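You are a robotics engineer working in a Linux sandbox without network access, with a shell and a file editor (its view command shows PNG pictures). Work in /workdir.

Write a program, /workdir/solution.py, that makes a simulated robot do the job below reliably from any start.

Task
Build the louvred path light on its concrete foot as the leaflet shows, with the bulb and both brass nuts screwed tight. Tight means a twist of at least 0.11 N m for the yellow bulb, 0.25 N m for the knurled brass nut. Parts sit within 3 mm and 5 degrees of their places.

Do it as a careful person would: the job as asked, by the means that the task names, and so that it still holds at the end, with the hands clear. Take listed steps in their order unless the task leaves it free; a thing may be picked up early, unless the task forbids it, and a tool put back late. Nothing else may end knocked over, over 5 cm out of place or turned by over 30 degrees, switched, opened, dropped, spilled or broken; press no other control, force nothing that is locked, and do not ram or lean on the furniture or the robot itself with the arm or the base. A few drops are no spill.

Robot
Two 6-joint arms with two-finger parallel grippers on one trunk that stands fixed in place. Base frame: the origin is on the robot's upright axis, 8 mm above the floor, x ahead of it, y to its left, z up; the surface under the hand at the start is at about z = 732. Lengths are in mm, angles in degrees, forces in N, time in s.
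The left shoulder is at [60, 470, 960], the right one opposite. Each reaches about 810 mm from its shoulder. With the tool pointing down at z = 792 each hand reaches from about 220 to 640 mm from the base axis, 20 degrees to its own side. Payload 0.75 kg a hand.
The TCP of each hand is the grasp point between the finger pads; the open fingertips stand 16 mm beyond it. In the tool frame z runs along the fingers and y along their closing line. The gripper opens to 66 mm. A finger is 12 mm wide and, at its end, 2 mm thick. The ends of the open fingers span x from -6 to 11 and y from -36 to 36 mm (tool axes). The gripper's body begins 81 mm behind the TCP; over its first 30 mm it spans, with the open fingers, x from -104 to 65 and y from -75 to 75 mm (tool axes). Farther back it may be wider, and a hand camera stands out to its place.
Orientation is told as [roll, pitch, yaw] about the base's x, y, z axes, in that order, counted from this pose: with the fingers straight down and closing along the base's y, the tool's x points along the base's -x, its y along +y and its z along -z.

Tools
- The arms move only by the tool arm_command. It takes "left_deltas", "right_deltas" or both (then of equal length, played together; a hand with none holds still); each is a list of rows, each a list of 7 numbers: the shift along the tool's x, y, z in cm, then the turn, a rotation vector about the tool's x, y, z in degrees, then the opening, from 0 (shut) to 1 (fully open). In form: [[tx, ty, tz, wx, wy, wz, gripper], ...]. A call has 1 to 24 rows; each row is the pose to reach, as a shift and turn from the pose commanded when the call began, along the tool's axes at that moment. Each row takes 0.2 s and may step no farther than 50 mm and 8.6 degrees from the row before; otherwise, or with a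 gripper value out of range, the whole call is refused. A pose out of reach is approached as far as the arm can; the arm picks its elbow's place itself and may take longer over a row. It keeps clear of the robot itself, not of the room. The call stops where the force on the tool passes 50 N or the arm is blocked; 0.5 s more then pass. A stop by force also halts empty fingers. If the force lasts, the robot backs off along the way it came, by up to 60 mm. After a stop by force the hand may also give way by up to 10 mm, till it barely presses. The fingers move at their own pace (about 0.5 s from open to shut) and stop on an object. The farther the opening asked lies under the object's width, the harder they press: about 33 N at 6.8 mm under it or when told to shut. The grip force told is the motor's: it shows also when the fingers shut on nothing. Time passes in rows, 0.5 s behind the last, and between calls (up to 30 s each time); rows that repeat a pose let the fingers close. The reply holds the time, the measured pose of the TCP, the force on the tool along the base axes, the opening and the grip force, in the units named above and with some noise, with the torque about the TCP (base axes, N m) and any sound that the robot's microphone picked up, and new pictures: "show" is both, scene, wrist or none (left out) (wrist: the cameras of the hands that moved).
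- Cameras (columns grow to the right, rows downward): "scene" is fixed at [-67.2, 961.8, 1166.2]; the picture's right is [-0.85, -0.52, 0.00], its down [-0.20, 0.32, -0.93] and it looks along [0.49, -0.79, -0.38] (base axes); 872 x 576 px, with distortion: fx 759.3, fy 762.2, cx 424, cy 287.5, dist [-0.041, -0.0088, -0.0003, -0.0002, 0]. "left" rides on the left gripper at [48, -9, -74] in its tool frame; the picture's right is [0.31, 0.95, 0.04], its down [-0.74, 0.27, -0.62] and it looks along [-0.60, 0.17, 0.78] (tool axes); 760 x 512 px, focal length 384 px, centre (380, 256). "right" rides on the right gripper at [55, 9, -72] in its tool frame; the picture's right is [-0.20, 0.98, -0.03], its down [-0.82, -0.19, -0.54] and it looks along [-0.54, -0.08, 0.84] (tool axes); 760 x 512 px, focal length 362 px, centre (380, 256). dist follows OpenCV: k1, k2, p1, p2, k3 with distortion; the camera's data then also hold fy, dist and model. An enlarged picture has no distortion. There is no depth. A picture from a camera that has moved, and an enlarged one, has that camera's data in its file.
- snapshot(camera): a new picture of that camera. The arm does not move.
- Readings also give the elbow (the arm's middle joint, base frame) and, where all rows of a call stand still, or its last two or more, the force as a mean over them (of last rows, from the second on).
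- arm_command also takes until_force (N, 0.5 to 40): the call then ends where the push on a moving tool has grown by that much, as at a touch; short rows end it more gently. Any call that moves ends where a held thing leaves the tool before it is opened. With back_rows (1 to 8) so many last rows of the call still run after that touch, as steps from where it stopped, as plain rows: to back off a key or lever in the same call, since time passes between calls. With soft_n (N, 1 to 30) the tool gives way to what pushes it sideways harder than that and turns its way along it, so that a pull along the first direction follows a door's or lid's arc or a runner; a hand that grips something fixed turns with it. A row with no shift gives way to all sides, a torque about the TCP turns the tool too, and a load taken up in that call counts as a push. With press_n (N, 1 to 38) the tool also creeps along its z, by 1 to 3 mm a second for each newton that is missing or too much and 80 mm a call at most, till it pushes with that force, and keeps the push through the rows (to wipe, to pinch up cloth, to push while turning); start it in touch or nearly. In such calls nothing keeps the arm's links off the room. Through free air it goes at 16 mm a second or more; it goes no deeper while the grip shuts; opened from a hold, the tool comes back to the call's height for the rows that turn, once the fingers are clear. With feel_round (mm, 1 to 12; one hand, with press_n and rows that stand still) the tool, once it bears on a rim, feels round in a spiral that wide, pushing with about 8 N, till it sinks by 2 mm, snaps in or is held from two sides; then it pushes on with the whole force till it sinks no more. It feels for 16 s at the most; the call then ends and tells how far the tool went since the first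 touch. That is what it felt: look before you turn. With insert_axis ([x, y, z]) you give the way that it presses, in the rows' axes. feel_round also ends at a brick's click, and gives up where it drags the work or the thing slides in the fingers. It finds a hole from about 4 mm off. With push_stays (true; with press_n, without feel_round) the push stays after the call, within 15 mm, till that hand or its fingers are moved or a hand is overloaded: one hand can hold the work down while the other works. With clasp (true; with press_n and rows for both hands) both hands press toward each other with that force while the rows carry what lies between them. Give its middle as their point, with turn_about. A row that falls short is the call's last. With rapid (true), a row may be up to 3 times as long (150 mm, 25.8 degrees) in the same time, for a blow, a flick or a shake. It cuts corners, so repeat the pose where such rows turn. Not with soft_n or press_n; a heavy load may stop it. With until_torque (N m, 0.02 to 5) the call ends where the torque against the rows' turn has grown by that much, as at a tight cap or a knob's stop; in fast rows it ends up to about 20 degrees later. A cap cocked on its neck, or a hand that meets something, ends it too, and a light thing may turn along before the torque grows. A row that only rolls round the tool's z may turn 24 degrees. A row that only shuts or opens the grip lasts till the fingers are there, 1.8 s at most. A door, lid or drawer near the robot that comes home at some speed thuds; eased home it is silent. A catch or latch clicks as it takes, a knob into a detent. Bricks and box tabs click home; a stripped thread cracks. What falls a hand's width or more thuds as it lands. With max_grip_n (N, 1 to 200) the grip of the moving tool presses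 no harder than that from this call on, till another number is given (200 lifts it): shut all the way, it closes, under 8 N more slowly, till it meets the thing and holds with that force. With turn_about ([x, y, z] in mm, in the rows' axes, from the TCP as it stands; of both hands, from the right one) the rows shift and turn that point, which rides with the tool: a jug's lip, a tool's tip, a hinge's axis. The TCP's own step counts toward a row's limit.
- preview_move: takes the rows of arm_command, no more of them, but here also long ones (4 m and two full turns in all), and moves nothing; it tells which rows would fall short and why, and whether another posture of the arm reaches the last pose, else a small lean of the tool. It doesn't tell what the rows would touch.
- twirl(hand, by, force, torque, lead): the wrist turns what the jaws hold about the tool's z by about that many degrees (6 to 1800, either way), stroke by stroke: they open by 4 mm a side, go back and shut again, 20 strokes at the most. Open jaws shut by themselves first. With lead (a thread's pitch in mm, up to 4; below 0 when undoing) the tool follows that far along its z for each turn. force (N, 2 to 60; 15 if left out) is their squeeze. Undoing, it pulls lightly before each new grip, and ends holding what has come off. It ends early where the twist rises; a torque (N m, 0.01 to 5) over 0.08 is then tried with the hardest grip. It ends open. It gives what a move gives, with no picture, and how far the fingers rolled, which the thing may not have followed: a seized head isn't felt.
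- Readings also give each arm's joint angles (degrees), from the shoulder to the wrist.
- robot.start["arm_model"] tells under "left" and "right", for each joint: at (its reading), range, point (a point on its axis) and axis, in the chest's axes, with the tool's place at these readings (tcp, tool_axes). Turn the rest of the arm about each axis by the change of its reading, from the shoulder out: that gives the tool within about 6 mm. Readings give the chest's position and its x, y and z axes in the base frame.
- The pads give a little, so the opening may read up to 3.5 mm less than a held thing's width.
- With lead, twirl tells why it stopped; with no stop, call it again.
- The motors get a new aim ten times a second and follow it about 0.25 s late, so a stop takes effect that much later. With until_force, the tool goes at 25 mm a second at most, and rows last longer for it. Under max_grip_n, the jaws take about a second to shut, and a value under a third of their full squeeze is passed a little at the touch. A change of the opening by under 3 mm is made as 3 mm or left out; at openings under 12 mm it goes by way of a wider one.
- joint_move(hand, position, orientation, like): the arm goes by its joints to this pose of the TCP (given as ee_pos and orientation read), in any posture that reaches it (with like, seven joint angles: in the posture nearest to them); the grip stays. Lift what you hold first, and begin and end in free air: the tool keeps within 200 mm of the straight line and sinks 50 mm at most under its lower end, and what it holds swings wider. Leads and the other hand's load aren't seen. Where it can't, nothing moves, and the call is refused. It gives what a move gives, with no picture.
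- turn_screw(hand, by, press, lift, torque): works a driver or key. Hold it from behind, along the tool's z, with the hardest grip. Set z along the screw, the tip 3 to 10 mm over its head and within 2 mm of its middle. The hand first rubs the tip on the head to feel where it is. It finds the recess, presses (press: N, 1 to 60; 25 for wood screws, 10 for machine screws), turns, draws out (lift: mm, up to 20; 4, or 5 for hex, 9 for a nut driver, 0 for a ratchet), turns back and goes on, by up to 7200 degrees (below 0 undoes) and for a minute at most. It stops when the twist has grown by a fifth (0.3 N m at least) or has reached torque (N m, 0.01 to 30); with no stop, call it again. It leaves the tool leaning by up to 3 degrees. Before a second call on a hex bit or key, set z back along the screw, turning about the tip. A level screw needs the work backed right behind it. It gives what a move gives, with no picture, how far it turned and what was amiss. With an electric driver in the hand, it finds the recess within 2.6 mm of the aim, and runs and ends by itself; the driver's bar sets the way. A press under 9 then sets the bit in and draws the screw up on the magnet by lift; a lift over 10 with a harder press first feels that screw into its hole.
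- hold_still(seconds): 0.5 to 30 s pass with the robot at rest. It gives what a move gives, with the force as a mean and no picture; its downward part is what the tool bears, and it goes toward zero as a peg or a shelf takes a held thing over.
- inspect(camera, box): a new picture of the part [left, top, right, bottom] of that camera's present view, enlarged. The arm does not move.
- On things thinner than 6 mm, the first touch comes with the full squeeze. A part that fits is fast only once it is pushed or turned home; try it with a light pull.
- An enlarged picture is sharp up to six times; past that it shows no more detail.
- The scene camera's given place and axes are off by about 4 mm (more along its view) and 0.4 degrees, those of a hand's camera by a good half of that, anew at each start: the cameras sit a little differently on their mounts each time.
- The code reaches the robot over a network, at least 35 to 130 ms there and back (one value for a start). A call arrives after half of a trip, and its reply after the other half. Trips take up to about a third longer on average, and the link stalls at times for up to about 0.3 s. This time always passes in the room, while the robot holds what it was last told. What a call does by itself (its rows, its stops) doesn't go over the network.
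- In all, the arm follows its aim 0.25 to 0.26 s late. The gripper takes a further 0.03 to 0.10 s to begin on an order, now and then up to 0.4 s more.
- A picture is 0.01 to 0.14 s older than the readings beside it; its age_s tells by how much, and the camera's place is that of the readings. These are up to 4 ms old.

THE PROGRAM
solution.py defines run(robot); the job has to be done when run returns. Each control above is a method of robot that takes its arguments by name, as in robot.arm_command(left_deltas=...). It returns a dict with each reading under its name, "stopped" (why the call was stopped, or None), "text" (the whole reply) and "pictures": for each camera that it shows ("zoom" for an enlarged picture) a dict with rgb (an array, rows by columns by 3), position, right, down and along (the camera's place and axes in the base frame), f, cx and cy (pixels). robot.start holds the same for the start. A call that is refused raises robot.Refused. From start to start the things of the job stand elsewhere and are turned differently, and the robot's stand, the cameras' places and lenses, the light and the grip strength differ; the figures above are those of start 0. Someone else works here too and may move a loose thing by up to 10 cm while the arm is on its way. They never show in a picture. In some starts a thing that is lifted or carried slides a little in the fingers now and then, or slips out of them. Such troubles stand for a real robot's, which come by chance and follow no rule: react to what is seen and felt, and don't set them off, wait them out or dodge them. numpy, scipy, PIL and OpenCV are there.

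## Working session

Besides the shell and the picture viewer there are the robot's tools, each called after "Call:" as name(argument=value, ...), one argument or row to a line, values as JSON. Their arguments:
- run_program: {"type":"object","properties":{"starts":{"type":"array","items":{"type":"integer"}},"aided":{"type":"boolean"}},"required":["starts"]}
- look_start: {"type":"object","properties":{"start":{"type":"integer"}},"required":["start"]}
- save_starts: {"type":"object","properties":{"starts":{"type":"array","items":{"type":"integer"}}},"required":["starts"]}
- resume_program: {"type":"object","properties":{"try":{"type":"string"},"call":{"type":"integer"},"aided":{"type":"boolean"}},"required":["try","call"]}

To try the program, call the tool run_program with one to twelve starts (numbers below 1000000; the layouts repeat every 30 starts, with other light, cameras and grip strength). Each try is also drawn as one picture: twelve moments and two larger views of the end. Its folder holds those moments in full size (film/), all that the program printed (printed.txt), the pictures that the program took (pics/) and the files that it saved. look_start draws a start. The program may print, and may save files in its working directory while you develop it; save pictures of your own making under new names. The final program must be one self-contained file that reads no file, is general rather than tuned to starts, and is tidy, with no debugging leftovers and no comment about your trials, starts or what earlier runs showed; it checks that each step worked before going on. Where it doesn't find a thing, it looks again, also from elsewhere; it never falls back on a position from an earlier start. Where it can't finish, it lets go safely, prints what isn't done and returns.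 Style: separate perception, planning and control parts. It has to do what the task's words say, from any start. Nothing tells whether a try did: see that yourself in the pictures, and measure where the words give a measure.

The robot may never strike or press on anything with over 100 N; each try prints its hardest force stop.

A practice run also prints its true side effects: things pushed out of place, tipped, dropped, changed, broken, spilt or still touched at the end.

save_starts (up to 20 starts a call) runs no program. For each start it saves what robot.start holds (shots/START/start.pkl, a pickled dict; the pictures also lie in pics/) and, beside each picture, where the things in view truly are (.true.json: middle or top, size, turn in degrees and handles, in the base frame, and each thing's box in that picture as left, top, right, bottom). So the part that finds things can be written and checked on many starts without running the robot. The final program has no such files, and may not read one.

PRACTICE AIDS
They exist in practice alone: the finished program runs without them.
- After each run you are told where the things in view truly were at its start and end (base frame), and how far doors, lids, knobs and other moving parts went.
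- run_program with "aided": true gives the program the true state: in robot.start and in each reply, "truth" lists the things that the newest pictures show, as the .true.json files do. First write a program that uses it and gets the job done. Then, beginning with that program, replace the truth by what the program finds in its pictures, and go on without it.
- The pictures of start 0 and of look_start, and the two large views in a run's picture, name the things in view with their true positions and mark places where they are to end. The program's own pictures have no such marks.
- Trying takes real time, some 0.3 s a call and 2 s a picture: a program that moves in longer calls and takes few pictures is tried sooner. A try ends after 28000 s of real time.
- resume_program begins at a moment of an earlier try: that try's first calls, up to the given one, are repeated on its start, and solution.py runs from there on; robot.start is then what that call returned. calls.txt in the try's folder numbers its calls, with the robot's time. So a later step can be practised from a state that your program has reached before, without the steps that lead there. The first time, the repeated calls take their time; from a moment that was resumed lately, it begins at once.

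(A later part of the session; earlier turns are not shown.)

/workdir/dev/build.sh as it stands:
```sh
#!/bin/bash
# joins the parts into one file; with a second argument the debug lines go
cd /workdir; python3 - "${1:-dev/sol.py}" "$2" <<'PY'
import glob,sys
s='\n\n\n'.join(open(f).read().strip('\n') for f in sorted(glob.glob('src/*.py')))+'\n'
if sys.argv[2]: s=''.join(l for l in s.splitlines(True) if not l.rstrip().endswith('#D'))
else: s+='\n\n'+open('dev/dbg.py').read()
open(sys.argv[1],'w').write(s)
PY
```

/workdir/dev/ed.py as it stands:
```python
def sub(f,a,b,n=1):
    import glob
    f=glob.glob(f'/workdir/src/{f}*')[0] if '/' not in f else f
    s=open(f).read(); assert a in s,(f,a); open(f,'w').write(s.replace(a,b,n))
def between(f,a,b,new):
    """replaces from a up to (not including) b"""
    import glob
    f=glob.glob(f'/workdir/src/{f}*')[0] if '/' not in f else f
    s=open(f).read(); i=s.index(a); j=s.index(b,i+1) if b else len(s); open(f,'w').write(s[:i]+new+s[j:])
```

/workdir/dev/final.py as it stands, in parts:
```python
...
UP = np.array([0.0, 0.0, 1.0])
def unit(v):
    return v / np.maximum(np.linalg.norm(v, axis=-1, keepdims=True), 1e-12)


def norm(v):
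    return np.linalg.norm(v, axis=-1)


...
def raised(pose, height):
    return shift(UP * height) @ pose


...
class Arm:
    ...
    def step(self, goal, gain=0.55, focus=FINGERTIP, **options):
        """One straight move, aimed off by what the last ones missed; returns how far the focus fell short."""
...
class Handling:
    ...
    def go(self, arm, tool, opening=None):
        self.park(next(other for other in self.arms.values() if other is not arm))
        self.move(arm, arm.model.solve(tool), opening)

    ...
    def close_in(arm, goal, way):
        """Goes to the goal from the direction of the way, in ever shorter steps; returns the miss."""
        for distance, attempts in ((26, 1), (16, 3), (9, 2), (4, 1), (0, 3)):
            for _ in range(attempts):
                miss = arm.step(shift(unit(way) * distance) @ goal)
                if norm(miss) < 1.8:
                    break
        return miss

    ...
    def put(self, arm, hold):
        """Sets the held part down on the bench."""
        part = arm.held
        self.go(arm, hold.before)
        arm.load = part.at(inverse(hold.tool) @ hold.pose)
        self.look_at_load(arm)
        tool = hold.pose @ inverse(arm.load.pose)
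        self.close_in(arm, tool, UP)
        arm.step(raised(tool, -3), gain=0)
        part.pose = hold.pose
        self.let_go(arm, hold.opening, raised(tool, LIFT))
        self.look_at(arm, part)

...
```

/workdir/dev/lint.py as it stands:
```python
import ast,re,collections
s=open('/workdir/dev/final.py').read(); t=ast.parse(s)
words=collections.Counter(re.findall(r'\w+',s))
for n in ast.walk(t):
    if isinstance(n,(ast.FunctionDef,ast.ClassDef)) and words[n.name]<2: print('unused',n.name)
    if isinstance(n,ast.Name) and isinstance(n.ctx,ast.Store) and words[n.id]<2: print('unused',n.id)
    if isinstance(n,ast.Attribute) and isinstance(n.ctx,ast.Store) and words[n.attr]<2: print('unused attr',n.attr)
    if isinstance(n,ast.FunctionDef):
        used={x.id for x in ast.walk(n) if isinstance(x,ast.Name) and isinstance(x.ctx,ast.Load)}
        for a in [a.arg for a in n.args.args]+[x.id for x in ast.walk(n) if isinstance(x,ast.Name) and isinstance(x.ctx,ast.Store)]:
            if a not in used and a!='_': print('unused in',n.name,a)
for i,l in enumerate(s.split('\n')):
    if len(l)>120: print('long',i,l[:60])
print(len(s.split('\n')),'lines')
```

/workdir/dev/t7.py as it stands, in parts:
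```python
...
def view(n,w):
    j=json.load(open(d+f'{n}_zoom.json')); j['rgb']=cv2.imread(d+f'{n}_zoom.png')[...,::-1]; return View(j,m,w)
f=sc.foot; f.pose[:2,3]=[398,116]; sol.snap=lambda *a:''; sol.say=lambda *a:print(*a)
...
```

Call:
run_program(
  starts=[24293,4233,22100,29925,8129,545,13597,2128,21272,22093],
)

```text
start 24293: the program ran to its end; ended at 1477 s after 1292 calls; force stops 0; side effects: none; picture: runs/070_start24293/film.png
truly, at the start (base frame, mm): concrete lamp foot middle [529.0, 120.0, 824.0], turned -64.0 degrees; tinted lamp jar middle [366.0, 132.0, 798.0], turned 15.0 degrees; white spacer tube middle [561.0, -239.0, 757.0], turned -5.0 degrees; white spacer tube middle [387.0, 267.0, 769.0], turned -84.0 degrees; green louvre ring middle [378.0, 418.0, 763.0], turned -150.0 degrees; white spacer tube middle [499.0, -26.0, 769.0], turned -173.0 degrees; white spacer tube middle [649.0, 272.0, 750.0], turned 98.0 degrees; green louvre ring middle [605.0, 431.0, 759.0], turned 89.0 degrees; white spacer tube middle [434.0, 237.0, 769.0], turned -111.0 degrees; white spacer tube middle [396.0, -78.0, 769.0], turned 91.0 degrees; black lamp hood middle [639.0, -103.0, 777.0], turned -125.0 degrees; yellow bulb middle [631.0, 120.0, 771.0], turned 39.0 degrees; knurled brass nut middle [388.0, -150.0, 762.0], turned 164.0 degrees; knurled brass nut middle [497.0, -185.0, 762.0], turned 29.0 degrees; path light board middle [498.0, 115.0, 755.0], turned -82.0 degrees
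truly, at the end (base frame, mm): concrete lamp foot middle [487.0, 347.0, 824.0], turned -69.0 degrees; white spacer tube middle [502.0, 306.0, 870.0], turned 53.0 degrees; white spacer tube middle [503.0, 307.0, 807.0], turned -129.0 degrees; green louvre ring middle [486.0, 347.0, 815.0], turned -69.0 degrees; white spacer tube middle [503.0, 306.0, 838.0], turned -32.0 degrees; white spacer tube middle [471.0, 389.0, 838.0], turned 119.0 degrees; green louvre ring middle [486.0, 347.0, 847.0], turned 111.0 degrees; black lamp hood middle [486.0, 347.0, 893.0], turned -69.0 degrees; yellow bulb middle [487.0, 347.0, 828.0], turned -51.0 degrees; knurled brass nut middle [471.0, 389.0, 895.0], turned 36.0 degrees; knurled brass nut middle [502.0, 306.0, 895.0], turned -15.0 degrees; black lamp holder middle [527.0, 636.0, 771.0], turned -99.0 degrees; amber bulb middle [607.0, 623.0, 774.0], turned -99.0 degrees; black lamp holder middle [538.0, 704.0, 771.0], turned -99.0 degrees; four-hole block middle [570.0, 663.0, 752.0], turned -99.0 degrees; amber bulb middle [619.0, 690.0, 774.0], turned -99.0 degrees
The path light is built; the bulb and both nuts are tight.

start 4233: the program ran to its end; ended at 854 s after 279 calls; force stops 0; side effects: pl bulb on the floor; picture: runs/070_start4233/film.png
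truly, at the start (base frame, mm): concrete lamp foot middle [473.0, 41.0, 823.0], turned -109.0 degrees; tinted lamp jar middle [388.0, 185.0, 798.0], turned -16.0 degrees; white spacer tube middle [435.0, -324.0, 758.0], turned -7.0 degrees; white spacer tube middle [593.0, 36.0, 769.0], turned 124.0 degrees; green louvre ring middle [404.0, 366.0, 759.0], turned -51.0 degrees; white spacer tube middle [251.0, -266.0, 751.0], turned 86.0 degrees; white spacer tube middle [359.0, 106.0, 769.0], turned -44.0 degrees; green louvre ring middle [666.0, 307.0, 759.0], turned 80.0 degrees; white spacer tube middle [327.0, 163.0, 758.0], turned -154.0 degrees; white spacer tube middle [343.0, -33.0, 769.0], turned -83.0 degrees; black lamp hood middle [492.0, -191.0, 777.0], turned 133.0 degrees; yellow bulb middle [339.0, 23.0, 772.0], turned -110.0 degrees; knurled brass nut middle [284.0, -101.0, 751.0], turned 155.0 degrees; knurled brass nut middle [373.0, -234.0, 762.0], turned -112.0 degrees; path light board middle [469.0, 19.0, 755.0], turned -100.0 degrees
truly, at the end (base frame, mm): concrete lamp foot middle [495.0, 235.0, 823.0], turned -111.0 degrees; tinted lamp jar middle [388.0, 186.0, 798.0], turned -16.0 degrees; white spacer tube middle [435.0, -324.0, 758.0], turned -7.0 degrees; white spacer tube middle [593.0, 36.0, 769.0], turned 124.0 degrees; green louvre ring middle [404.0, 366.0, 759.0], turned -51.0 degrees; white spacer tube middle [251.0, -266.0, 751.0], turned 86.0 degrees; white spacer tube middle [359.0, 106.0, 769.0], turned -44.0 degrees; green louvre ring middle [666.0, 307.0, 759.0], turned 80.0 degrees; white spacer tube middle [327.0, 163.0, 758.0], turned -154.0 degrees; white spacer tube middle [343.0, -33.0, 769.0], turned -83.0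 degrees; black lamp hood middle [492.0, -191.0, 777.0], turned 133.0 degrees; knurled brass nut middle [284.0, -101.0, 751.0], turned 155.0 degrees; knurled brass nut middle [373.0, -234.0, 762.0], turned -112.0 degrees; black lamp holder middle [673.0, 537.0, 772.0], turned -63.0 degrees; black lamp holder middle [703.0, 477.0, 772.0], turned -63.0 degrees; four-hole block middle [721.0, 524.0, 753.0], turned -63.0 degrees
Stopped because no bulb is to be seen. Not done: bulb, jar, tube, tube, ring, tube, tube, ring, tube, tube, hood, nut, nut.

start 22100: the program ran to its end; ended at 2189 s after 1756 calls; force stops 1, the hardest at 59 N; side effects: none; picture: runs/070_start22100/film.png
truly, at the start (base frame, mm): concrete lamp foot middle [566.0, -57.0, 816.0], turned 21.0 degrees; tinted lamp jar middle [488.0, 104.0, 789.0], turned 176.0 degrees; white spacer tube middle [281.0, -52.0, 746.0], turned -59.0 degrees; white spacer tube middle [292.0, -285.0, 758.0], turned 29.0 degrees; green louvre ring middle [412.0, 298.0, 752.0], turned 87.0 degrees; white spacer tube middle [305.0, -359.0, 739.0], turned -15.0 degrees; white spacer tube middle [351.0, 3.0, 758.0], turned 30.0 degrees; green louvre ring middle [588.0, 259.0, 752.0], turned -133.0 degrees; white spacer tube middle [377.0, -338.0, 758.0], turned 18.0 degrees; white spacer tube middle [252.0, -241.0, 758.0], turned 173.0 degrees; black lamp hood middle [485.0, -235.0, 767.0], turned -148.0 degrees; yellow bulb middle [432.0, 147.0, 758.0], turned 41.0 degrees; knurled brass nut middle [312.0, -111.0, 751.0], turned -6.0 degrees; knurled brass nut middle [372.0, -276.0, 751.0], turned 180.0 degrees; path light board middle [459.0, -16.0, 744.0], turned -104.0 degrees
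truly, at the end (base frame, mm): concrete lamp foot middle [450.0, 162.0, 816.0], turned -6.0 degrees; green louvre ring middle [451.0, 161.0, 806.0], turned 174.0 degrees; green louvre ring middle [451.0, 161.0, 839.0], turned -6.0 degrees; black lamp hood middle [450.0, 161.0, 886.0], turned 174.0 degrees; knurled brass nut middle [405.0, 167.0, 888.0], turned 79.0 degrees; knurled brass nut middle [495.0, 157.0, 888.0], turned -128.0 degrees; black lamp holder middle [709.0, 533.0, 761.0], turned -79.0 degrees; red work t-shirt middle [722.0, -411.0, 775.0], its own corners (two of the hem, then the upper outer ends) [[737.0, -318.0, 735.0], [737.0, -426.0, 733.0], [617.0, -301.0, 744.0], [797.0, -359.0, 733.0]], the middle of its top edge [663.0, -510.0, 736.0], 12% lying open; black lamp holder middle [722.0, 463.0, 761.0], turned -79.0 degrees
The path light is built; the bulb and both nuts are tight.

start 29925: the program ran to its end; ended at 1898 s after 1715 calls; force stops 0; side effects: none; picture: runs/070_start29925/film.png
truly, at the start (base frame, mm): concrete lamp foot middle [438.0, -48.0, 823.0], turned -85.0 degrees; tinted lamp jar middle [547.0, 118.0, 797.0], turned -138.0 degrees; white spacer tube middle [285.0, -303.0, 768.0], turned -104.0 degrees; white spacer tube middle [427.0, -338.0, 768.0], turned 128.0 degrees; green louvre ring middle [373.0, 246.0, 763.0], turned 125.0 degrees; white spacer tube middle [288.0, -102.0, 768.0], turned -49.0 degrees; white spacer tube middle [335.0, -228.0, 768.0], turned -37.0 degrees; green louvre ring middle [586.0, 274.0, 761.0], turned 131.0 degrees; white spacer tube middle [543.0, -100.0, 768.0], turned 143.0 degrees; white spacer tube middle [234.0, -306.0, 768.0], turned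 106.0 degrees; black lamp hood middle [458.0, -247.0, 777.0], turned -37.0 degrees; yellow bulb middle [463.0, 60.0, 771.0], turned 141.0 degrees; knurled brass nut middle [290.0, -193.0, 762.0], turned -92.0 degrees; knurled brass nut middle [325.0, -293.0, 762.0], turned 147.0 degrees; path light board middle [436.0, -31.0, 755.0], turned -102.0 degrees
truly, at the end (base frame, mm): concrete lamp foot middle [420.0, 138.0, 823.0], turned -84.0 degrees; white spacer tube middle [415.0, 180.0, 867.0], turned 81.0 degrees; green louvre ring middle [419.0, 137.0, 814.0], turned 95.0 degrees; white spacer tube middle [415.0, 181.0, 836.0], turned -138.0 degrees; green louvre ring middle [419.0, 138.0, 845.0], turned -84.0 degrees; white spacer tube middle [416.0, 180.0, 805.0], turned 174.0 degrees; black lamp hood middle [419.0, 137.0, 889.0], turned 95.0 degrees; knurled brass nut middle [416.0, 181.0, 891.0], turned 8.0 degrees; knurled brass nut middle [424.0, 95.0, 891.0], turned -84.0 degrees; black lamp holder middle [610.0, 526.0, 771.0], turned -133.0 degrees; amber bulb middle [668.0, 472.0, 774.0], turned -133.0 degrees; black lamp holder middle [656.0, 575.0, 771.0], turned -133.0 degrees; four-hole block middle [660.0, 525.0, 752.0], turned -133.0 degrees; amber bulb middle [714.0, 521.0, 774.0], turned -133.0 degrees; red work t-shirt middle [721.0, -390.0, 787.0], its own corners (two of the hem, then the upper outer ends) [[729.0, -297.0, 746.0], [738.0, -404.0, 744.0], [607.0, -290.0, 755.0], [791.0, -333.0, 744.0]], the middle of its top edge [672.0, -494.0, 747.0], 12% lying open
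The path light is built; the bulb and both nuts are tight.

start 8129: the program ran to its end; ended at 1948 s after 1640 calls; force stops 0; side effects: none; picture: runs/070_start8129/film.png
truly, at the start (base frame, mm): concrete lamp foot middle [461.0, -65.0, 827.0], turned -85.0 degrees; tinted lamp jar middle [672.0, -65.0, 774.0], turned -95.0 degrees; white spacer tube middle [385.0, -286.0, 773.0], turned 76.0 degrees; white spacer tube middle [425.0, 26.0, 773.0], turned -1.0 degrees; green louvre ring middle [376.0, 188.0, 767.0], turned 13.0 degrees; white spacer tube middle [407.0, -185.0, 773.0], turned -59.0 degrees; white spacer tube middle [612.0, -125.0, 761.0], turned -75.0 degrees; green louvre ring middle [627.0, 199.0, 763.0], turned 66.0 degrees; white spacer tube middle [314.0, -250.0, 773.0], turned 147.0 degrees; white spacer tube middle [493.0, -202.0, 773.0], turned 99.0 degrees; black lamp hood middle [529.0, -407.0, 779.0], turned 115.0 degrees; yellow bulb middle [309.0, -142.0, 775.0], turned 87.0 degrees; knurled brass nut middle [443.0, -217.0, 766.0], turned 105.0 degrees; knurled brass nut middle [395.0, -339.0, 766.0], turned -14.0 degrees; path light board middle [453.0, -88.0, 759.0], turned -93.0 degrees
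truly, at the end (base frame, mm): concrete lamp foot middle [411.0, 178.0, 827.0], turned -99.0 degrees; tinted lamp jar middle [411.0, 178.0, 838.0], turned 141.0 degrees; white spacer tube middle [405.0, 135.0, 810.0], turned 177.0 degrees; green louvre ring middle [412.0, 178.0, 818.0], turned -99.0 degrees; white spacer tube middle [405.0, 136.0, 840.0], turned 71.0 degrees; green louvre ring middle [412.0, 178.0, 848.0], turned 80.0 degrees; white spacer tube middle [405.0, 136.0, 871.0], turned 56.0 degrees; black lamp hood middle [412.0, 177.0, 893.0], turned -100.0 degrees; knurled brass nut middle [404.0, 136.0, 895.0], turned -158.0 degrees; knurled brass nut middle [418.0, 220.0, 895.0], turned 36.0 degrees; black lamp holder middle [566.0, 468.0, 775.0], turned -53.0 degrees; black lamp holder middle [606.0, 414.0, 775.0], turned -53.0 degrees; amber bulb middle [630.0, 515.0, 778.0], turned -53.0 degrees; four-hole block middle [616.0, 463.0, 757.0], turned -53.0 degrees; amber bulb middle [669.0, 461.0, 778.0], turned -53.0 degrees; wooden lamp foot middle [651.0, 652.0, 775.0], turned -93.0 degrees
The path light is built; the bulb and both nuts are tight.

start 545: the program ran to its end; ended at 1470 s after 1457 calls; force stops 0; side effects: none; picture: runs/070_start545/film.png
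truly, at the start (base frame, mm): concrete lamp foot middle [489.0, 163.0, 822.0], turned -77.0 degrees; tinted lamp jar middle [576.0, 294.0, 796.0], turned 45.0 degrees; white spacer tube middle [374.0, -125.0, 754.0], turned 52.0 degrees; white spacer tube middle [665.0, 195.0, 746.0], turned 94.0 degrees; green louvre ring middle [336.0, 431.0, 760.0], turned 135.0 degrees; white spacer tube middle [553.0, -111.0, 765.0], turned 108.0 degrees; white spacer tube middle [378.0, -15.0, 765.0], turned 35.0 degrees; green louvre ring middle [578.0, 495.0, 757.0], turned -129.0 degrees; white spacer tube middle [474.0, 311.0, 765.0], turned -8.0 degrees; white spacer tube middle [464.0, 28.0, 765.0], turned 112.0 degrees; black lamp hood middle [571.0, 1.0, 774.0], turned 171.0 degrees; yellow bulb middle [341.0, 281.0, 768.0], turned 4.0 degrees; knurled brass nut middle [640.0, -85.0, 759.0], turned 22.0 degrees; knurled brass nut middle [483.0, -135.0, 759.0], turned 109.0 degrees; path light board middle [492.0, 174.0, 751.0], turned -81.0 degrees
truly, at the end (base frame, mm): concrete lamp foot middle [405.0, 188.0, 822.0], turned -79.0 degrees; tinted lamp jar middle [405.0, 188.0, 835.0], turned 17.0 degrees; white spacer tube middle [413.0, 144.0, 836.0], turned -30.0 degrees; green louvre ring middle [404.0, 188.0, 813.0], turned 100.0 degrees; white spacer tube middle [413.0, 144.0, 868.0], turned 126.0 degrees; green louvre ring middle [404.0, 188.0, 845.0], turned 101.0 degrees; white spacer tube middle [413.0, 145.0, 804.0], turned -157.0 degrees; black lamp hood middle [404.0, 189.0, 892.0], turned 101.0 degrees; knurled brass nut middle [413.0, 144.0, 894.0], turned 165.0 degrees; knurled brass nut middle [396.0, 232.0, 894.0], turned -139.0 degrees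; black lamp holder middle [520.0, 668.0, 768.0], turned -68.0 degrees; black lamp holder middle [493.0, 732.0, 768.0], turned -68.0 degrees; amber bulb middle [596.0, 699.0, 771.0], turned -68.0 degrees; four-hole block middle [543.0, 715.0, 749.0], turned -68.0 degrees; amber bulb middle [570.0, 764.0, 771.0], turned -68.0 degrees; path light board middle [491.0, 173.0, 751.0], turned -81.0 degrees
The path light is built; the bulb and both nuts are tight.

start 13597: the program ran to its end; ended at 1541 s after 1393 calls; force stops 0; side effects: none; picture: runs/070_start13597/film.png
truly, at the start (base frame, mm): concrete lamp foot middle [541.0, 142.0, 815.0], turned -85.0 degrees; tinted lamp jar middle [399.0, 71.0, 789.0], turned -133.0 degrees; white spacer tube middle [462.0, -56.0, 758.0], turned -174.0 degrees; white spacer tube middle [390.0, 258.0, 758.0], turned -56.0 degrees; green louvre ring middle [359.0, 410.0, 752.0], turned -47.0 degrees; white spacer tube middle [349.0, 175.0, 739.0], turned -73.0 degrees; white spacer tube middle [633.0, 122.0, 758.0], turned -29.0 degrees; green louvre ring middle [571.0, 437.0, 752.0], turned -133.0 degrees; white spacer tube middle [470.0, -125.0, 758.0], turned 1.0 degrees; white spacer tube middle [414.0, -91.0, 758.0], turned 147.0 degrees; black lamp hood middle [643.0, -101.0, 767.0], turned 52.0 degrees; yellow bulb middle [382.0, 145.0, 758.0], turned 94.0 degrees; knurled brass nut middle [386.0, -43.0, 744.0], turned -51.0 degrees; knurled brass nut middle [530.0, -117.0, 751.0], turned 34.0 degrees; path light board middle [522.0, 149.0, 744.0], turned -81.0 degrees
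truly, at the end (base frame, mm): concrete lamp foot middle [479.0, 293.0, 815.0], turned -95.0 degrees; tinted lamp jar middle [479.0, 294.0, 828.0], turned -146.0 degrees; white spacer tube middle [474.0, 249.0, 797.0], turned -57.0 degrees; green louvre ring middle [479.0, 294.0, 838.0], turned -96.0 degrees; white spacer tube middle [475.0, 248.0, 830.0], turned 59.0 degrees; green louvre ring middle [479.0, 293.0, 806.0], turned -96.0 degrees; white spacer tube middle [475.0, 249.0, 862.0], turned -109.0 degrees; black lamp hood middle [479.0, 293.0, 885.0], turned 84.0 degrees; knurled brass nut middle [474.0, 249.0, 887.0], turned 63.0 degrees; knurled brass nut middle [483.0, 338.0, 887.0], turned 83.0 degrees; black lamp holder middle [609.0, 722.0, 761.0], turned -117.0 degrees
The path light is built; the bulb and both nuts are tight.

start 2128: the program ran to its end; ended at 1747 s after 1492 calls; force stops 0; side effects: none; picture: runs/070_start2128/film.png
truly, at the start (base frame, mm): concrete lamp foot middle [441.0, 119.0, 813.0], turned 97.0 degrees; tinted lamp jar middle [455.0, 283.0, 788.0], turned -94.0 degrees; white spacer tube middle [441.0, -189.0, 759.0], turned 83.0 degrees; white spacer tube middle [498.0, 44.0, 759.0], turned 48.0 degrees; green louvre ring middle [298.0, 440.0, 750.0], turned 21.0 degrees; white spacer tube middle [561.0, 68.0, 759.0], turned 76.0 degrees; white spacer tube middle [299.0, -9.0, 759.0], turned -152.0 degrees; green louvre ring middle [492.0, 427.0, 754.0], turned -5.0 degrees; white spacer tube middle [265.0, 82.0, 748.0], turned -153.0 degrees; white spacer tube middle [576.0, 203.0, 748.0], turned -99.0 degrees; black lamp hood middle [495.0, -49.0, 768.0], turned -113.0 degrees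; yellow bulb middle [323.0, 296.0, 762.0], turned -16.0 degrees; knurled brass nut middle [276.0, -180.0, 744.0], turned 98.0 degrees; knurled brass nut middle [386.0, -163.0, 753.0], turned -99.0 degrees; path light board middle [426.0, 121.0, 746.0], turned -87.0 degrees
truly, at the end (base frame, mm): concrete lamp foot middle [388.0, 188.0, 813.0], turned 89.0 degrees; green louvre ring middle [388.0, 188.0, 805.0], turned 89.0 degrees; white spacer tube middle [389.0, 231.0, 857.0], turned -141.0 degrees; green louvre ring middle [388.0, 188.0, 835.0], turned -92.0 degrees; white spacer tube middle [389.0, 230.0, 796.0], turned -128.0 degrees; white spacer tube middle [389.0, 230.0, 827.0], turned 167.0 degrees; black lamp hood middle [388.0, 188.0, 879.0], turned -92.0 degrees; knurled brass nut middle [387.0, 145.0, 881.0], turned 46.0 degrees; knurled brass nut middle [389.0, 230.0, 881.0], turned -148.0 degrees; amber bulb middle [581.0, 680.0, 765.0], turned -90.0 degrees; four-hole block middle [540.0, 714.0, 743.0], turned -90.0 degrees
The path light is built; the bulb and both nuts are tight.

start 21272: the program ran to its end; ended at 1782 s after 1619 calls; force stops 0; side effects: none; picture: runs/070_start21272/film.png
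truly, at the start (base frame, mm): concrete lamp foot middle [502.0, 60.0, 820.0], turned -102.0 degrees; tinted lamp jar middle [640.0, 126.0, 794.0], turned -70.0 degrees; white spacer tube middle [402.0, -204.0, 765.0], turned -14.0 degrees; white spacer tube middle [351.0, -116.0, 765.0], turned -111.0 degrees; green louvre ring middle [435.0, 358.0, 759.0], turned 67.0 degrees; white spacer tube middle [626.0, 26.0, 765.0], turned 39.0 degrees; white spacer tube middle [427.0, -51.0, 765.0], turned 12.0 degrees; green louvre ring middle [645.0, 325.0, 759.0], turned -160.0 degrees; white spacer tube middle [366.0, -46.0, 765.0], turned 7.0 degrees; white spacer tube middle [521.0, -289.0, 746.0], turned 175.0 degrees; black lamp hood middle [595.0, -155.0, 773.0], turned -151.0 degrees; yellow bulb middle [486.0, 189.0, 768.0], turned 12.0 degrees; knurled brass nut middle [347.0, 59.0, 747.0], turned 18.0 degrees; knurled brass nut middle [429.0, -184.0, 758.0], turned 158.0 degrees; path light board middle [509.0, 75.0, 751.0], turned -96.0 degrees
truly, at the end (base frame, mm): concrete lamp foot middle [491.0, 260.0, 820.0], turned -109.0 degrees; green louvre ring middle [491.0, 260.0, 811.0], turned 70.0 degrees; green louvre ring middle [492.0, 260.0, 842.0], turned -109.0 degrees; white spacer tube middle [506.0, 301.0, 865.0], turned -12.0 degrees; black lamp hood middle [491.0, 260.0, 888.0], turned -110.0 degrees; knurled brass nut middle [476.0, 219.0, 890.0], turned -8.0 degrees; knurled brass nut middle [505.0, 301.0, 890.0], turned -152.0 degrees; black lamp holder middle [711.0, 593.0, 768.0], turned -64.0 degrees
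The path light is built; the bulb and both nuts are tight.

start 22093: the program ran to its end; ended at 470 s after 415 calls; force stops 6, the hardest at 51 N; side effects: none; picture: runs/070_start22093/film.png
truly, at the start (base frame, mm): concrete lamp foot middle [472.0, 186.0, 820.0], turned -70.0 degrees; tinted lamp jar middle [674.0, 194.0, 765.0], turned -92.0 degrees; white spacer tube middle [482.0, -119.0, 764.0], turned 0.0 degrees; white spacer tube middle [341.0, -28.0, 764.0], turned -98.0 degrees; green louvre ring middle [364.0, 421.0, 758.0], turned 77.0 degrees; white spacer tube middle [293.0, 200.0, 764.0], turned -74.0 degrees; white spacer tube middle [597.0, 280.0, 745.0], turned 106.0 degrees; green louvre ring middle [571.0, 471.0, 758.0], turned 78.0 degrees; white spacer tube middle [548.0, 330.0, 764.0], turned -145.0 degrees; white spacer tube middle [305.0, 1.0, 764.0], turned -81.0 degrees; black lamp hood middle [522.0, -4.0, 772.0], turned -76.0 degrees; yellow bulb middle [354.0, 73.0, 767.0], turned 172.0 degrees; knurled brass nut middle [317.0, -159.0, 748.0], turned 175.0 degrees; knurled brass nut middle [386.0, -70.0, 757.0], turned -11.0 degrees; path light board middle [435.0, 203.0, 750.0], turned -88.0 degrees
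truly, at the end (base frame, mm): concrete lamp foot middle [404.0, 243.0, 820.0], turned -89.0 degrees; tinted lamp jar middle [481.0, 385.0, 793.0], turned -82.0 degrees; white spacer tube middle [481.0, -118.0, 764.0], turned 0.0 degrees; white spacer tube middle [340.0, -28.0, 764.0], turned -98.0 degrees; green louvre ring middle [363.0, 421.0, 758.0], turned 77.0 degrees; white spacer tube middle [292.0, 200.0, 764.0], turned -74.0 degrees; white spacer tube middle [597.0, 280.0, 745.0], turned 106.0 degrees; green louvre ring middle [571.0, 471.0, 758.0], turned 78.0 degrees; white spacer tube middle [547.0, 330.0, 764.0], turned -145.0 degrees; white spacer tube middle [304.0, 1.0, 764.0], turned -81.0 degrees; black lamp hood middle [521.0, -4.0, 772.0], turned -76.0 degrees; yellow bulb middle [404.0, 243.0, 824.0], turned 87.0 degrees; knurled brass nut middle [317.0, -159.0, 748.0], turned 175.0 degrees; knurled brass nut middle [385.0, -70.0, 757.0], turned -11.0 degrees; black lamp holder middle [513.0, 693.0, 767.0], turned -63.0 degrees; path light board middle [434.0, 203.0, 750.0], turned -88.0 degrees
Stopped because stopped in row 1 (left hand): the force on the tool passed its limit at 51 N (the readings are from after the stop); the commanded pose is now the measured one. Not done: jar, tube, tube, ring, tube, tube, ring, tube, tube, hood, nut, nut.
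```

View /workdir/runs/070_start22093/film.png

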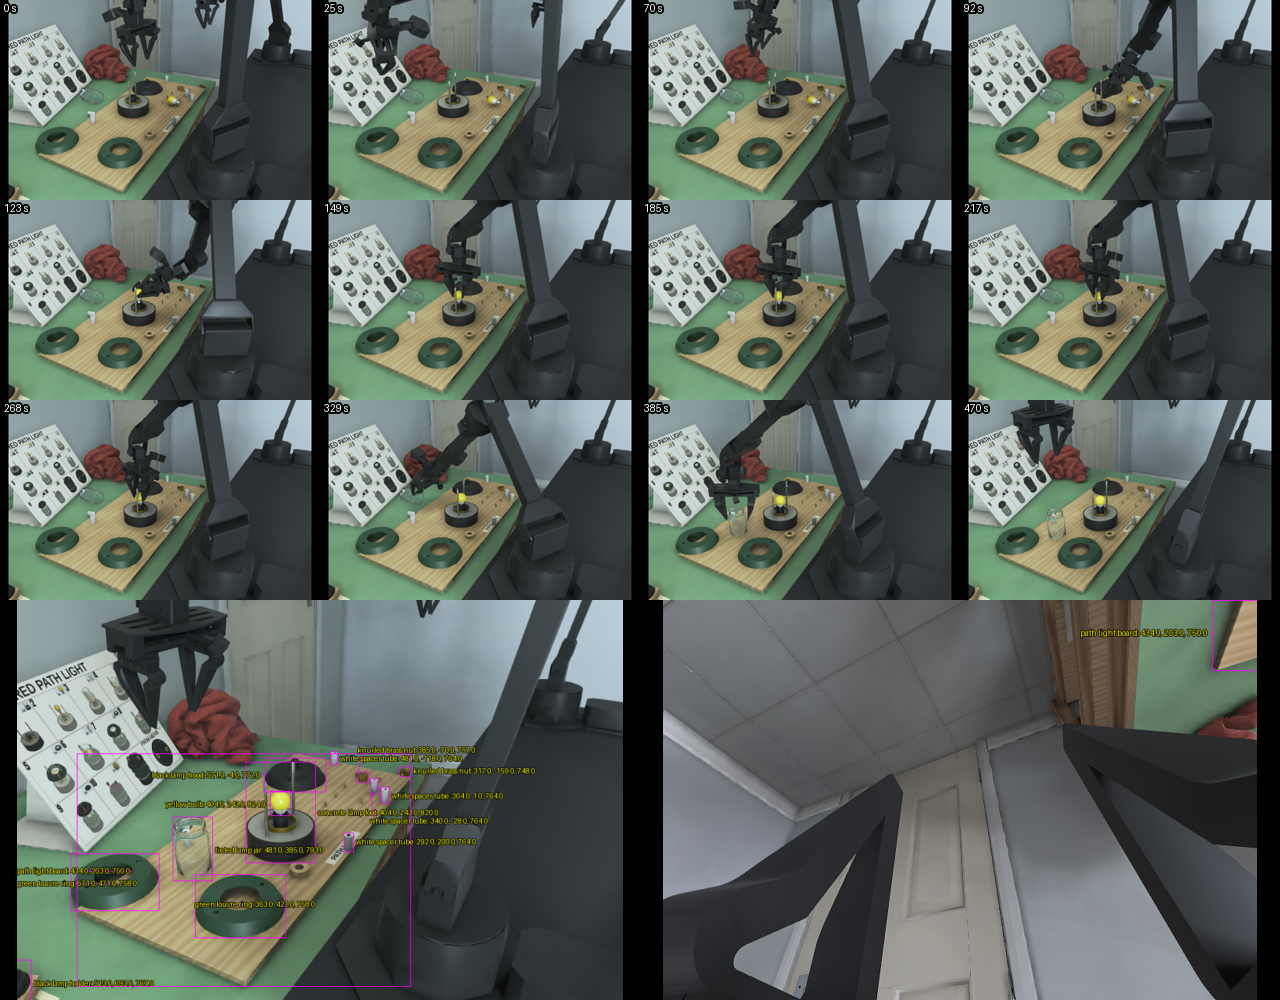

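View /workdir/runs/070_start4233/film.png

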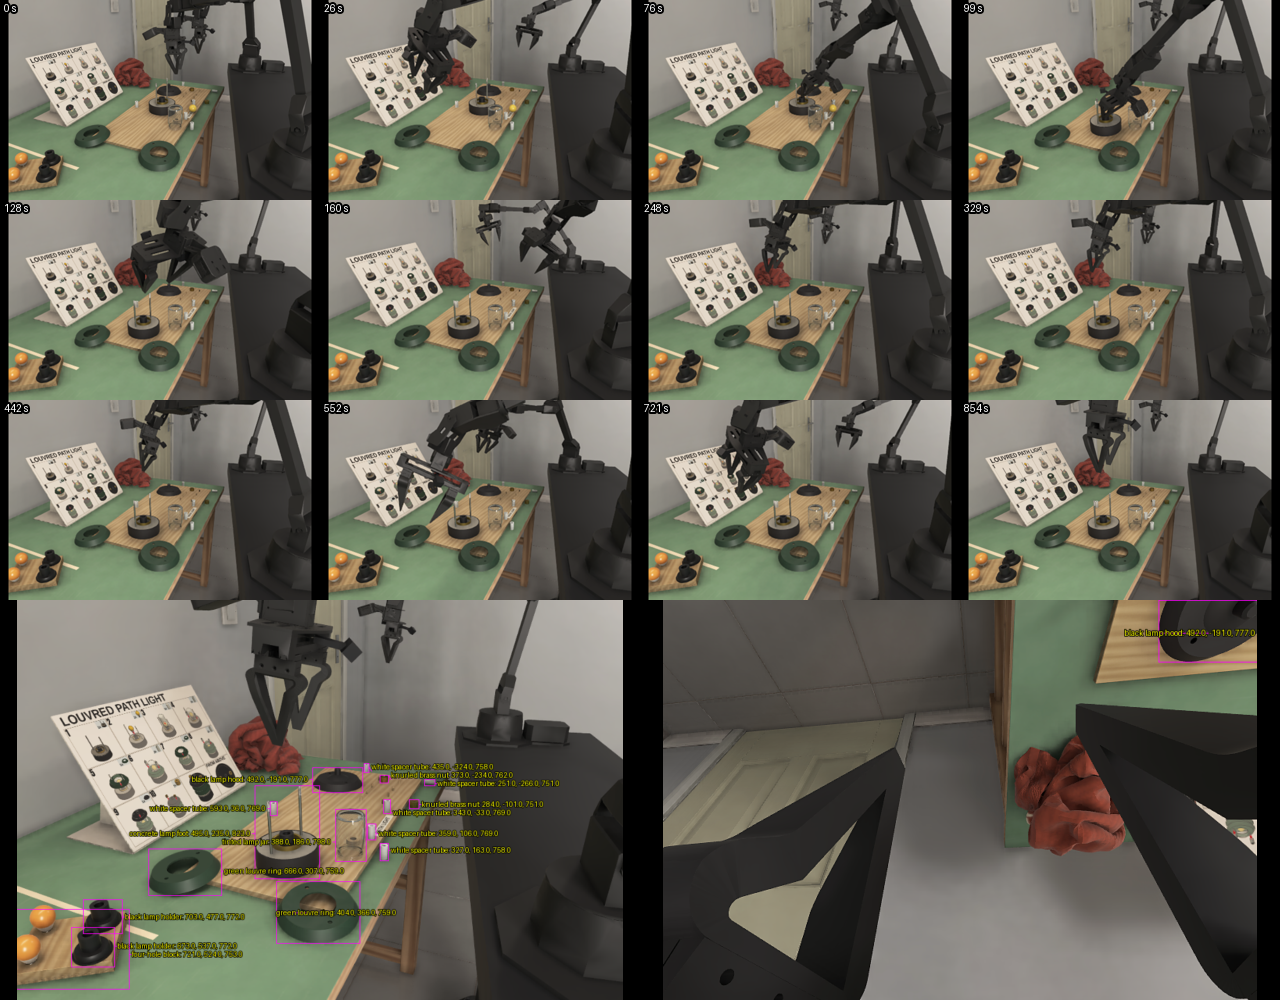

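```bash
cd /workdir; tail -n +335 runs/070_start22093/calls.txt | sed 's/ s arm_command/a/; s/ s inspect/I/' | cut -c1-90 | tr '\n' ';'; echo; ls runs/070_start22093/pics | grep zoom.png | tail -22 | sed 's/_zoom.png//' | tr '\n' ' '; echo; sed -n 18,75p runs/070_start4233/calls.txt | sed 's/ s arm_command/a/; s/ s inspect/I/' | cut -c1-90| tr '\n' ';';  echo; ls runs/070_start4233/pics | grep zoom.png | head -10 | sed 's/_zoom.png//'| tr '\n' ' '; dev/zs 070_4233 $(ls runs/070_start4233/pics | grep zoom.png | head -8 | sed 's/_zoom.png//'); cp dev/m.png dev/m1.png; dev/zs 070_22093 $(ls runs/070_start22093/pics | grep zoom.png | tail -16 | sed 's/_zoom.png//')
```

```text
335 383.6a;336 384.3a;337 385.1a;338 386.6a;339 387.9a;340 389.1a;341 389.2I;342 394.6a;343 394.7I;344 395.8a;345 396.8a;346 398.0a;347 399.4a;348 400.3a;349 401.1 s joint_move;350 401.9 s joint_move;351 405.4a;352 405.4I;353 406.5a;354 406.6I;355 407.6a;356 408.6a;357 409.8a;358 411.6a;359 412.4 s joint_move;360 413.2 s joint_move;361 414.4a;362 414.4I;363 415.5a;364 416.5a;365 417.6a;366 419.4a;367 420.2 s joint_move;368 420.9 s joint_move;369 422.1a;370 422.2I;371 423.3a;372 424.2a;373 425.4a;374 427.1a;375 428.0 s joint_move;376 428.7 s joint_move;377 432.3a;378 432.3I;379 434.9a;380 434.9I;381 436.1a;382 437.0a;383 438.2a;384 439.6a;385 440.8a;386 441.6 s joint_move;387 442.4 s joint_move;388 443.5a;389 443.6I;390 444.7a;391 445.7a;392 446.8a;393 448.2a;394 449.3a;395 450.1a;396 450.1I;397 451.2a;398 452.1 s joint_move;399 452.9 s joint_move;400 456.5a;401 456.5I;402 457.4a;403 458.4a;404 459.2a;405 459.9a;406 460.7a;407 461.5a;408 462.3a;409 463.1a;410 464.9a;411 465.7a;412 466.4a;413 467.6a;414 467.7I;415 470.2a;
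323 332 335 338 344 349 361 363 365 367 377 379 389 391 399 407 416 418 427 435 440 453 
18 39.1a;19 70.6a;20 75.1a;21 75.2I;22 76.5a;23 77.4a;24 78.2a;25 78.9a;26 79.7a;27 80.6a;28 81.6a;29 82.6a;30 83.5a;31 84.5a;32 85.4a;33 86.4a;34 87.3a;35 88.3a;36 89.3a;37 90.2a;38 91.2a;39 92.2a;40 93.1a;41 94.1a;42 95.0a;43 96.0a;44 97.0a;45 97.9a;46 98.9a;47 99.8a;48 100.8a;49 101.8a;50 103.1a;51 103.9a;52 104.8a;53 106.5a;54 106.6I;55 111.9a;56 112.0I;57 114.8a;58 114.8I;59 118.9a;60 119.0I;61 120.9a;62 121.0I;63 125.1a;64 128.1a;65 131.7a;66 132.9a;67 135.1a;68 137.3a;69 139.3a;70 141.5a;71 143.7a;72 145.9a;73 147.7a;74 149.9a;75 151.4a;
028 067 070 072 075 077 105 107 134 136 
```

View /workdir/dev/m.png

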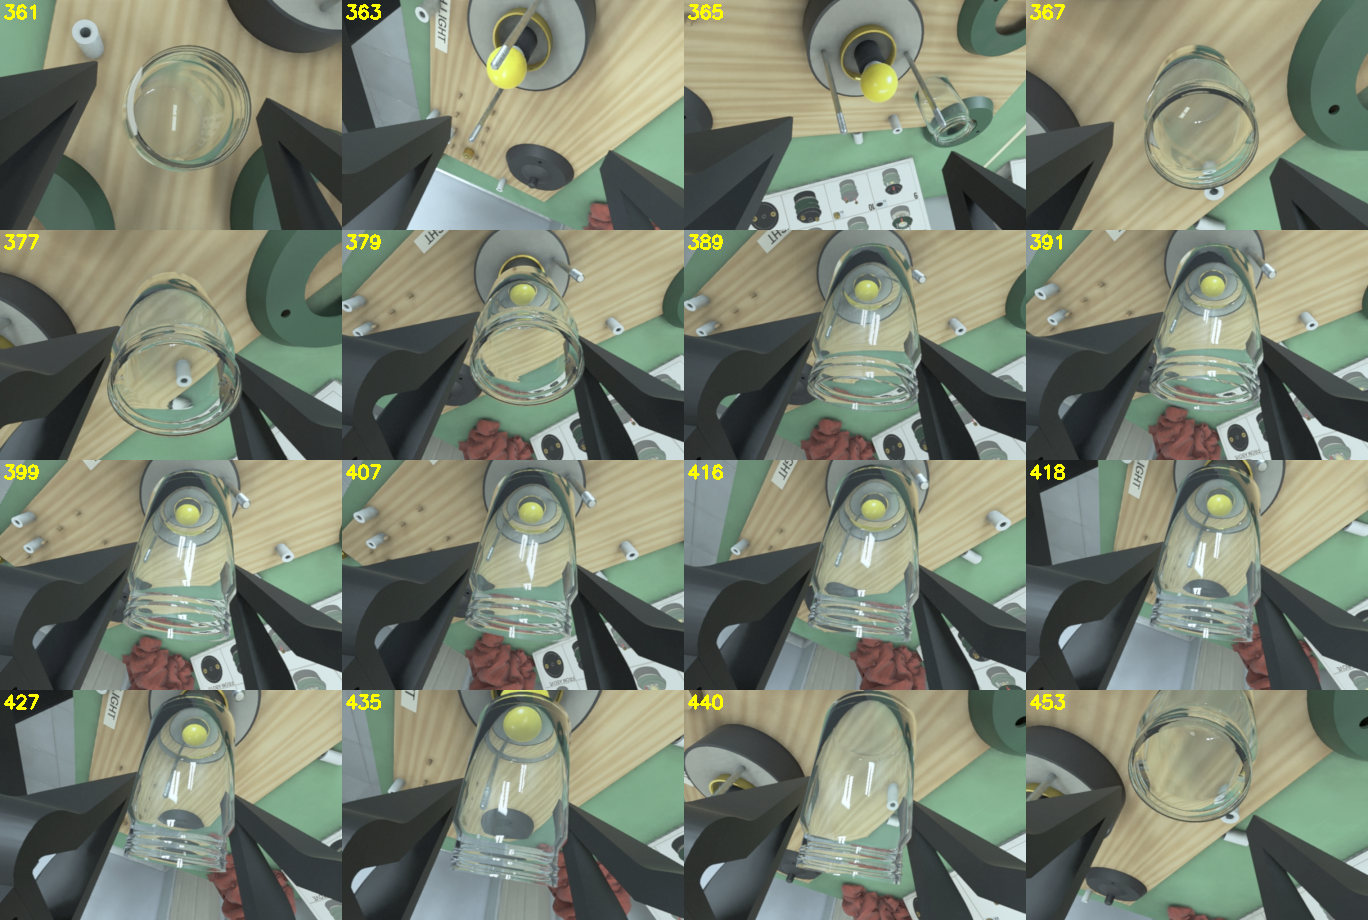

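View /workdir/dev/m1.png

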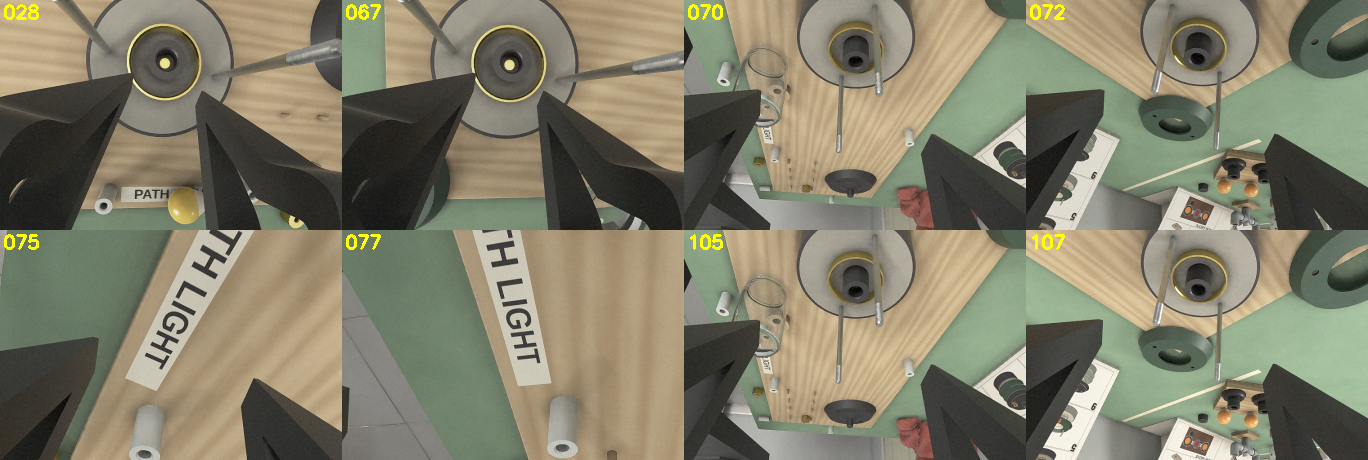

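```bash
cd /workdir && grep -n "^def track" -A22 src/c_outline.py; grep -h -B1 "closed in" runs/0[56][0-9]*/log.txt | grep "closed in" | sed 's/.*(//; s/)//' | awk '{d=sqrt($1*$1+$2*$2+$3*$3); h[int(d)]++} END{for(k in h) print k,h[k]}' | sort -n | tr '\n' ';'
```

```text
153:def track(part, views, others, spread, axes=np.eye(3)):
154-    """The part as close views show it, searched for from near to far, and how well they bear it out."""
155-    def fitted(start, reach):
156-        reaches = [r for r in (8, 5, 3, 2, 1.3, 1, 0.6, 0.6) if r <= reach]
157-        return fit_outline(start, views, reaches, others, (*spread, 1e-5), axes)
158-
159-    best = (0.0, part)
160-    for rank, (search, reach) in enumerate([(0, 1.3), (0, 3), (0, 8), (2.5 * spread[0], 2)]):
161-        trial = fitted(best_shift([part], views, search, 1.0, others) if search else part, reach)
162-        best = max(best, (support(trial, views, others) + 0.01 * (2 - rank), trial), key=lambda option: option[0])
163-        if best[0] > 0.72:
164-            break
165-    backing, seen = best
166-    told = support(seen, views, others, telltales_only=True)
167-    if told < (0.6 if part.shape is BULB else 0.3 * part.shape.has_twins):
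168-        turned = fitted(find_spin(seen, views, others), 3)
169-        rival = support(turned, views, others)
170-        if rival > backing + max(told + 0.15 - support(turned, views, others, telltales_only=True), -0.03):
171-            return turned, rival
172-    return seen, backing
0 647;1 344;2 17;3 3;4 3;5 4;
```

```bash
cd /workdir && export OMP_NUM_THREADS=1 && cp -r src /tmp/src_070 && cat > /tmp/e.py <<'EOF'
import sys; sys.path.insert(0,'/workdir/dev')
from ed import *
sub('h_','''        part = arm.held
        self.go(arm, hold.before)
        arm.load = planned =''','''        part, knocked = arm.held, not arm.sure
        self.go(arm, hold.before)
        if knocked:  # after a stop the part may sit askew in the fingers
            return False
        arm.load = planned =''')
sub('h_','''in ever shorter steps; returns the miss."""''','''in ever shorter steps, unless blocked; returns the miss."""''')
sub('h_','''                if norm(miss) < 1.8:
''','''                if distance < 16 and miss @ unit(way) < -6:
                    return miss - unit(way) * distance
                if norm(miss) < 1.8:
''')
sub('h_','''        self.close_in(arm, tool, UP)
        arm.step(raised(tool, -3), gain=0)
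''','''        tool = raised(tool, max(-self.close_in(arm, tool, UP)[2] - 2, 0))  # a part that has slid lands early
        arm.step(raised(tool, -3), gain=0)
''')
EOF
python3 /tmp/e.py && dev/build.sh && dev/build.sh dev/final.py final && python3 dev/lint.py | tail -1; dev/build.sh solution.py final && cp solution.py /tmp/final_071.py; awk 'length>120' solution.py; grep -n "#D\|say(\|DBG\|open(" solution.py; diff /tmp/final_070.py solution.py; grep -h "bulb" runs/059_start63/log.txt | grep -E "take|TROUBLE|gone" | head -5; cd dev; (timeout 60 python3 clear.py 061_21 > a.txt 2>&1 & timeout 60 python3 clear.py 062_26 > b.txt 2>&1; wait); cat a.txt b.txt; python3 -c "
import random; r=random.SystemRandom(); s=[30*r.randrange(10,1000)+l for l in r.sample(range(30),10)]; print(s,[x%30 for x in s])"
```

```text
2670 lines
2126c2126
<         """Goes to the goal from the direction of the way, in ever shorter steps; returns the miss."""
---
>         """Goes to the goal from the direction of the way, in ever shorter steps, unless blocked; returns the miss."""
2129a2130,2131
>                 if distance < 16 and miss @ unit(way) < -6:
>                     return miss - unit(way) * distance
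2184c2186
<         self.close_in(arm, tool, UP)
---
>         tool = raised(tool, max(-self.close_in(arm, tool, UP)[2] - 2, 0))  # a part that has slid lands early
2258c2260
<         part = arm.held
---
>         part, knocked = arm.held, not arm.sure
2259a2262,2263
>         if knocked:  # after a stop the part may sit askew in the fingers
>             return False
58 take bulb (343.6 12.5 771.3) 5.13 right False
63 TROUBLE the bulb has moved
63 take bulb (361.4 14.9 772.3) 5.27 left False
91 take bulb (460.2 118.7 768.5) 1.21 left True
061_21 ok 33s takes 16 [420. 162.] {} []
062_26 ok 38s takes 17 [402. 104.] {} []
[10674, 7899, 22332, 8607, 15250, 10058, 24963, 16255, 29122, 10327] [24, 9, 12, 27, 10, 8, 3, 25, 22, 7]
```

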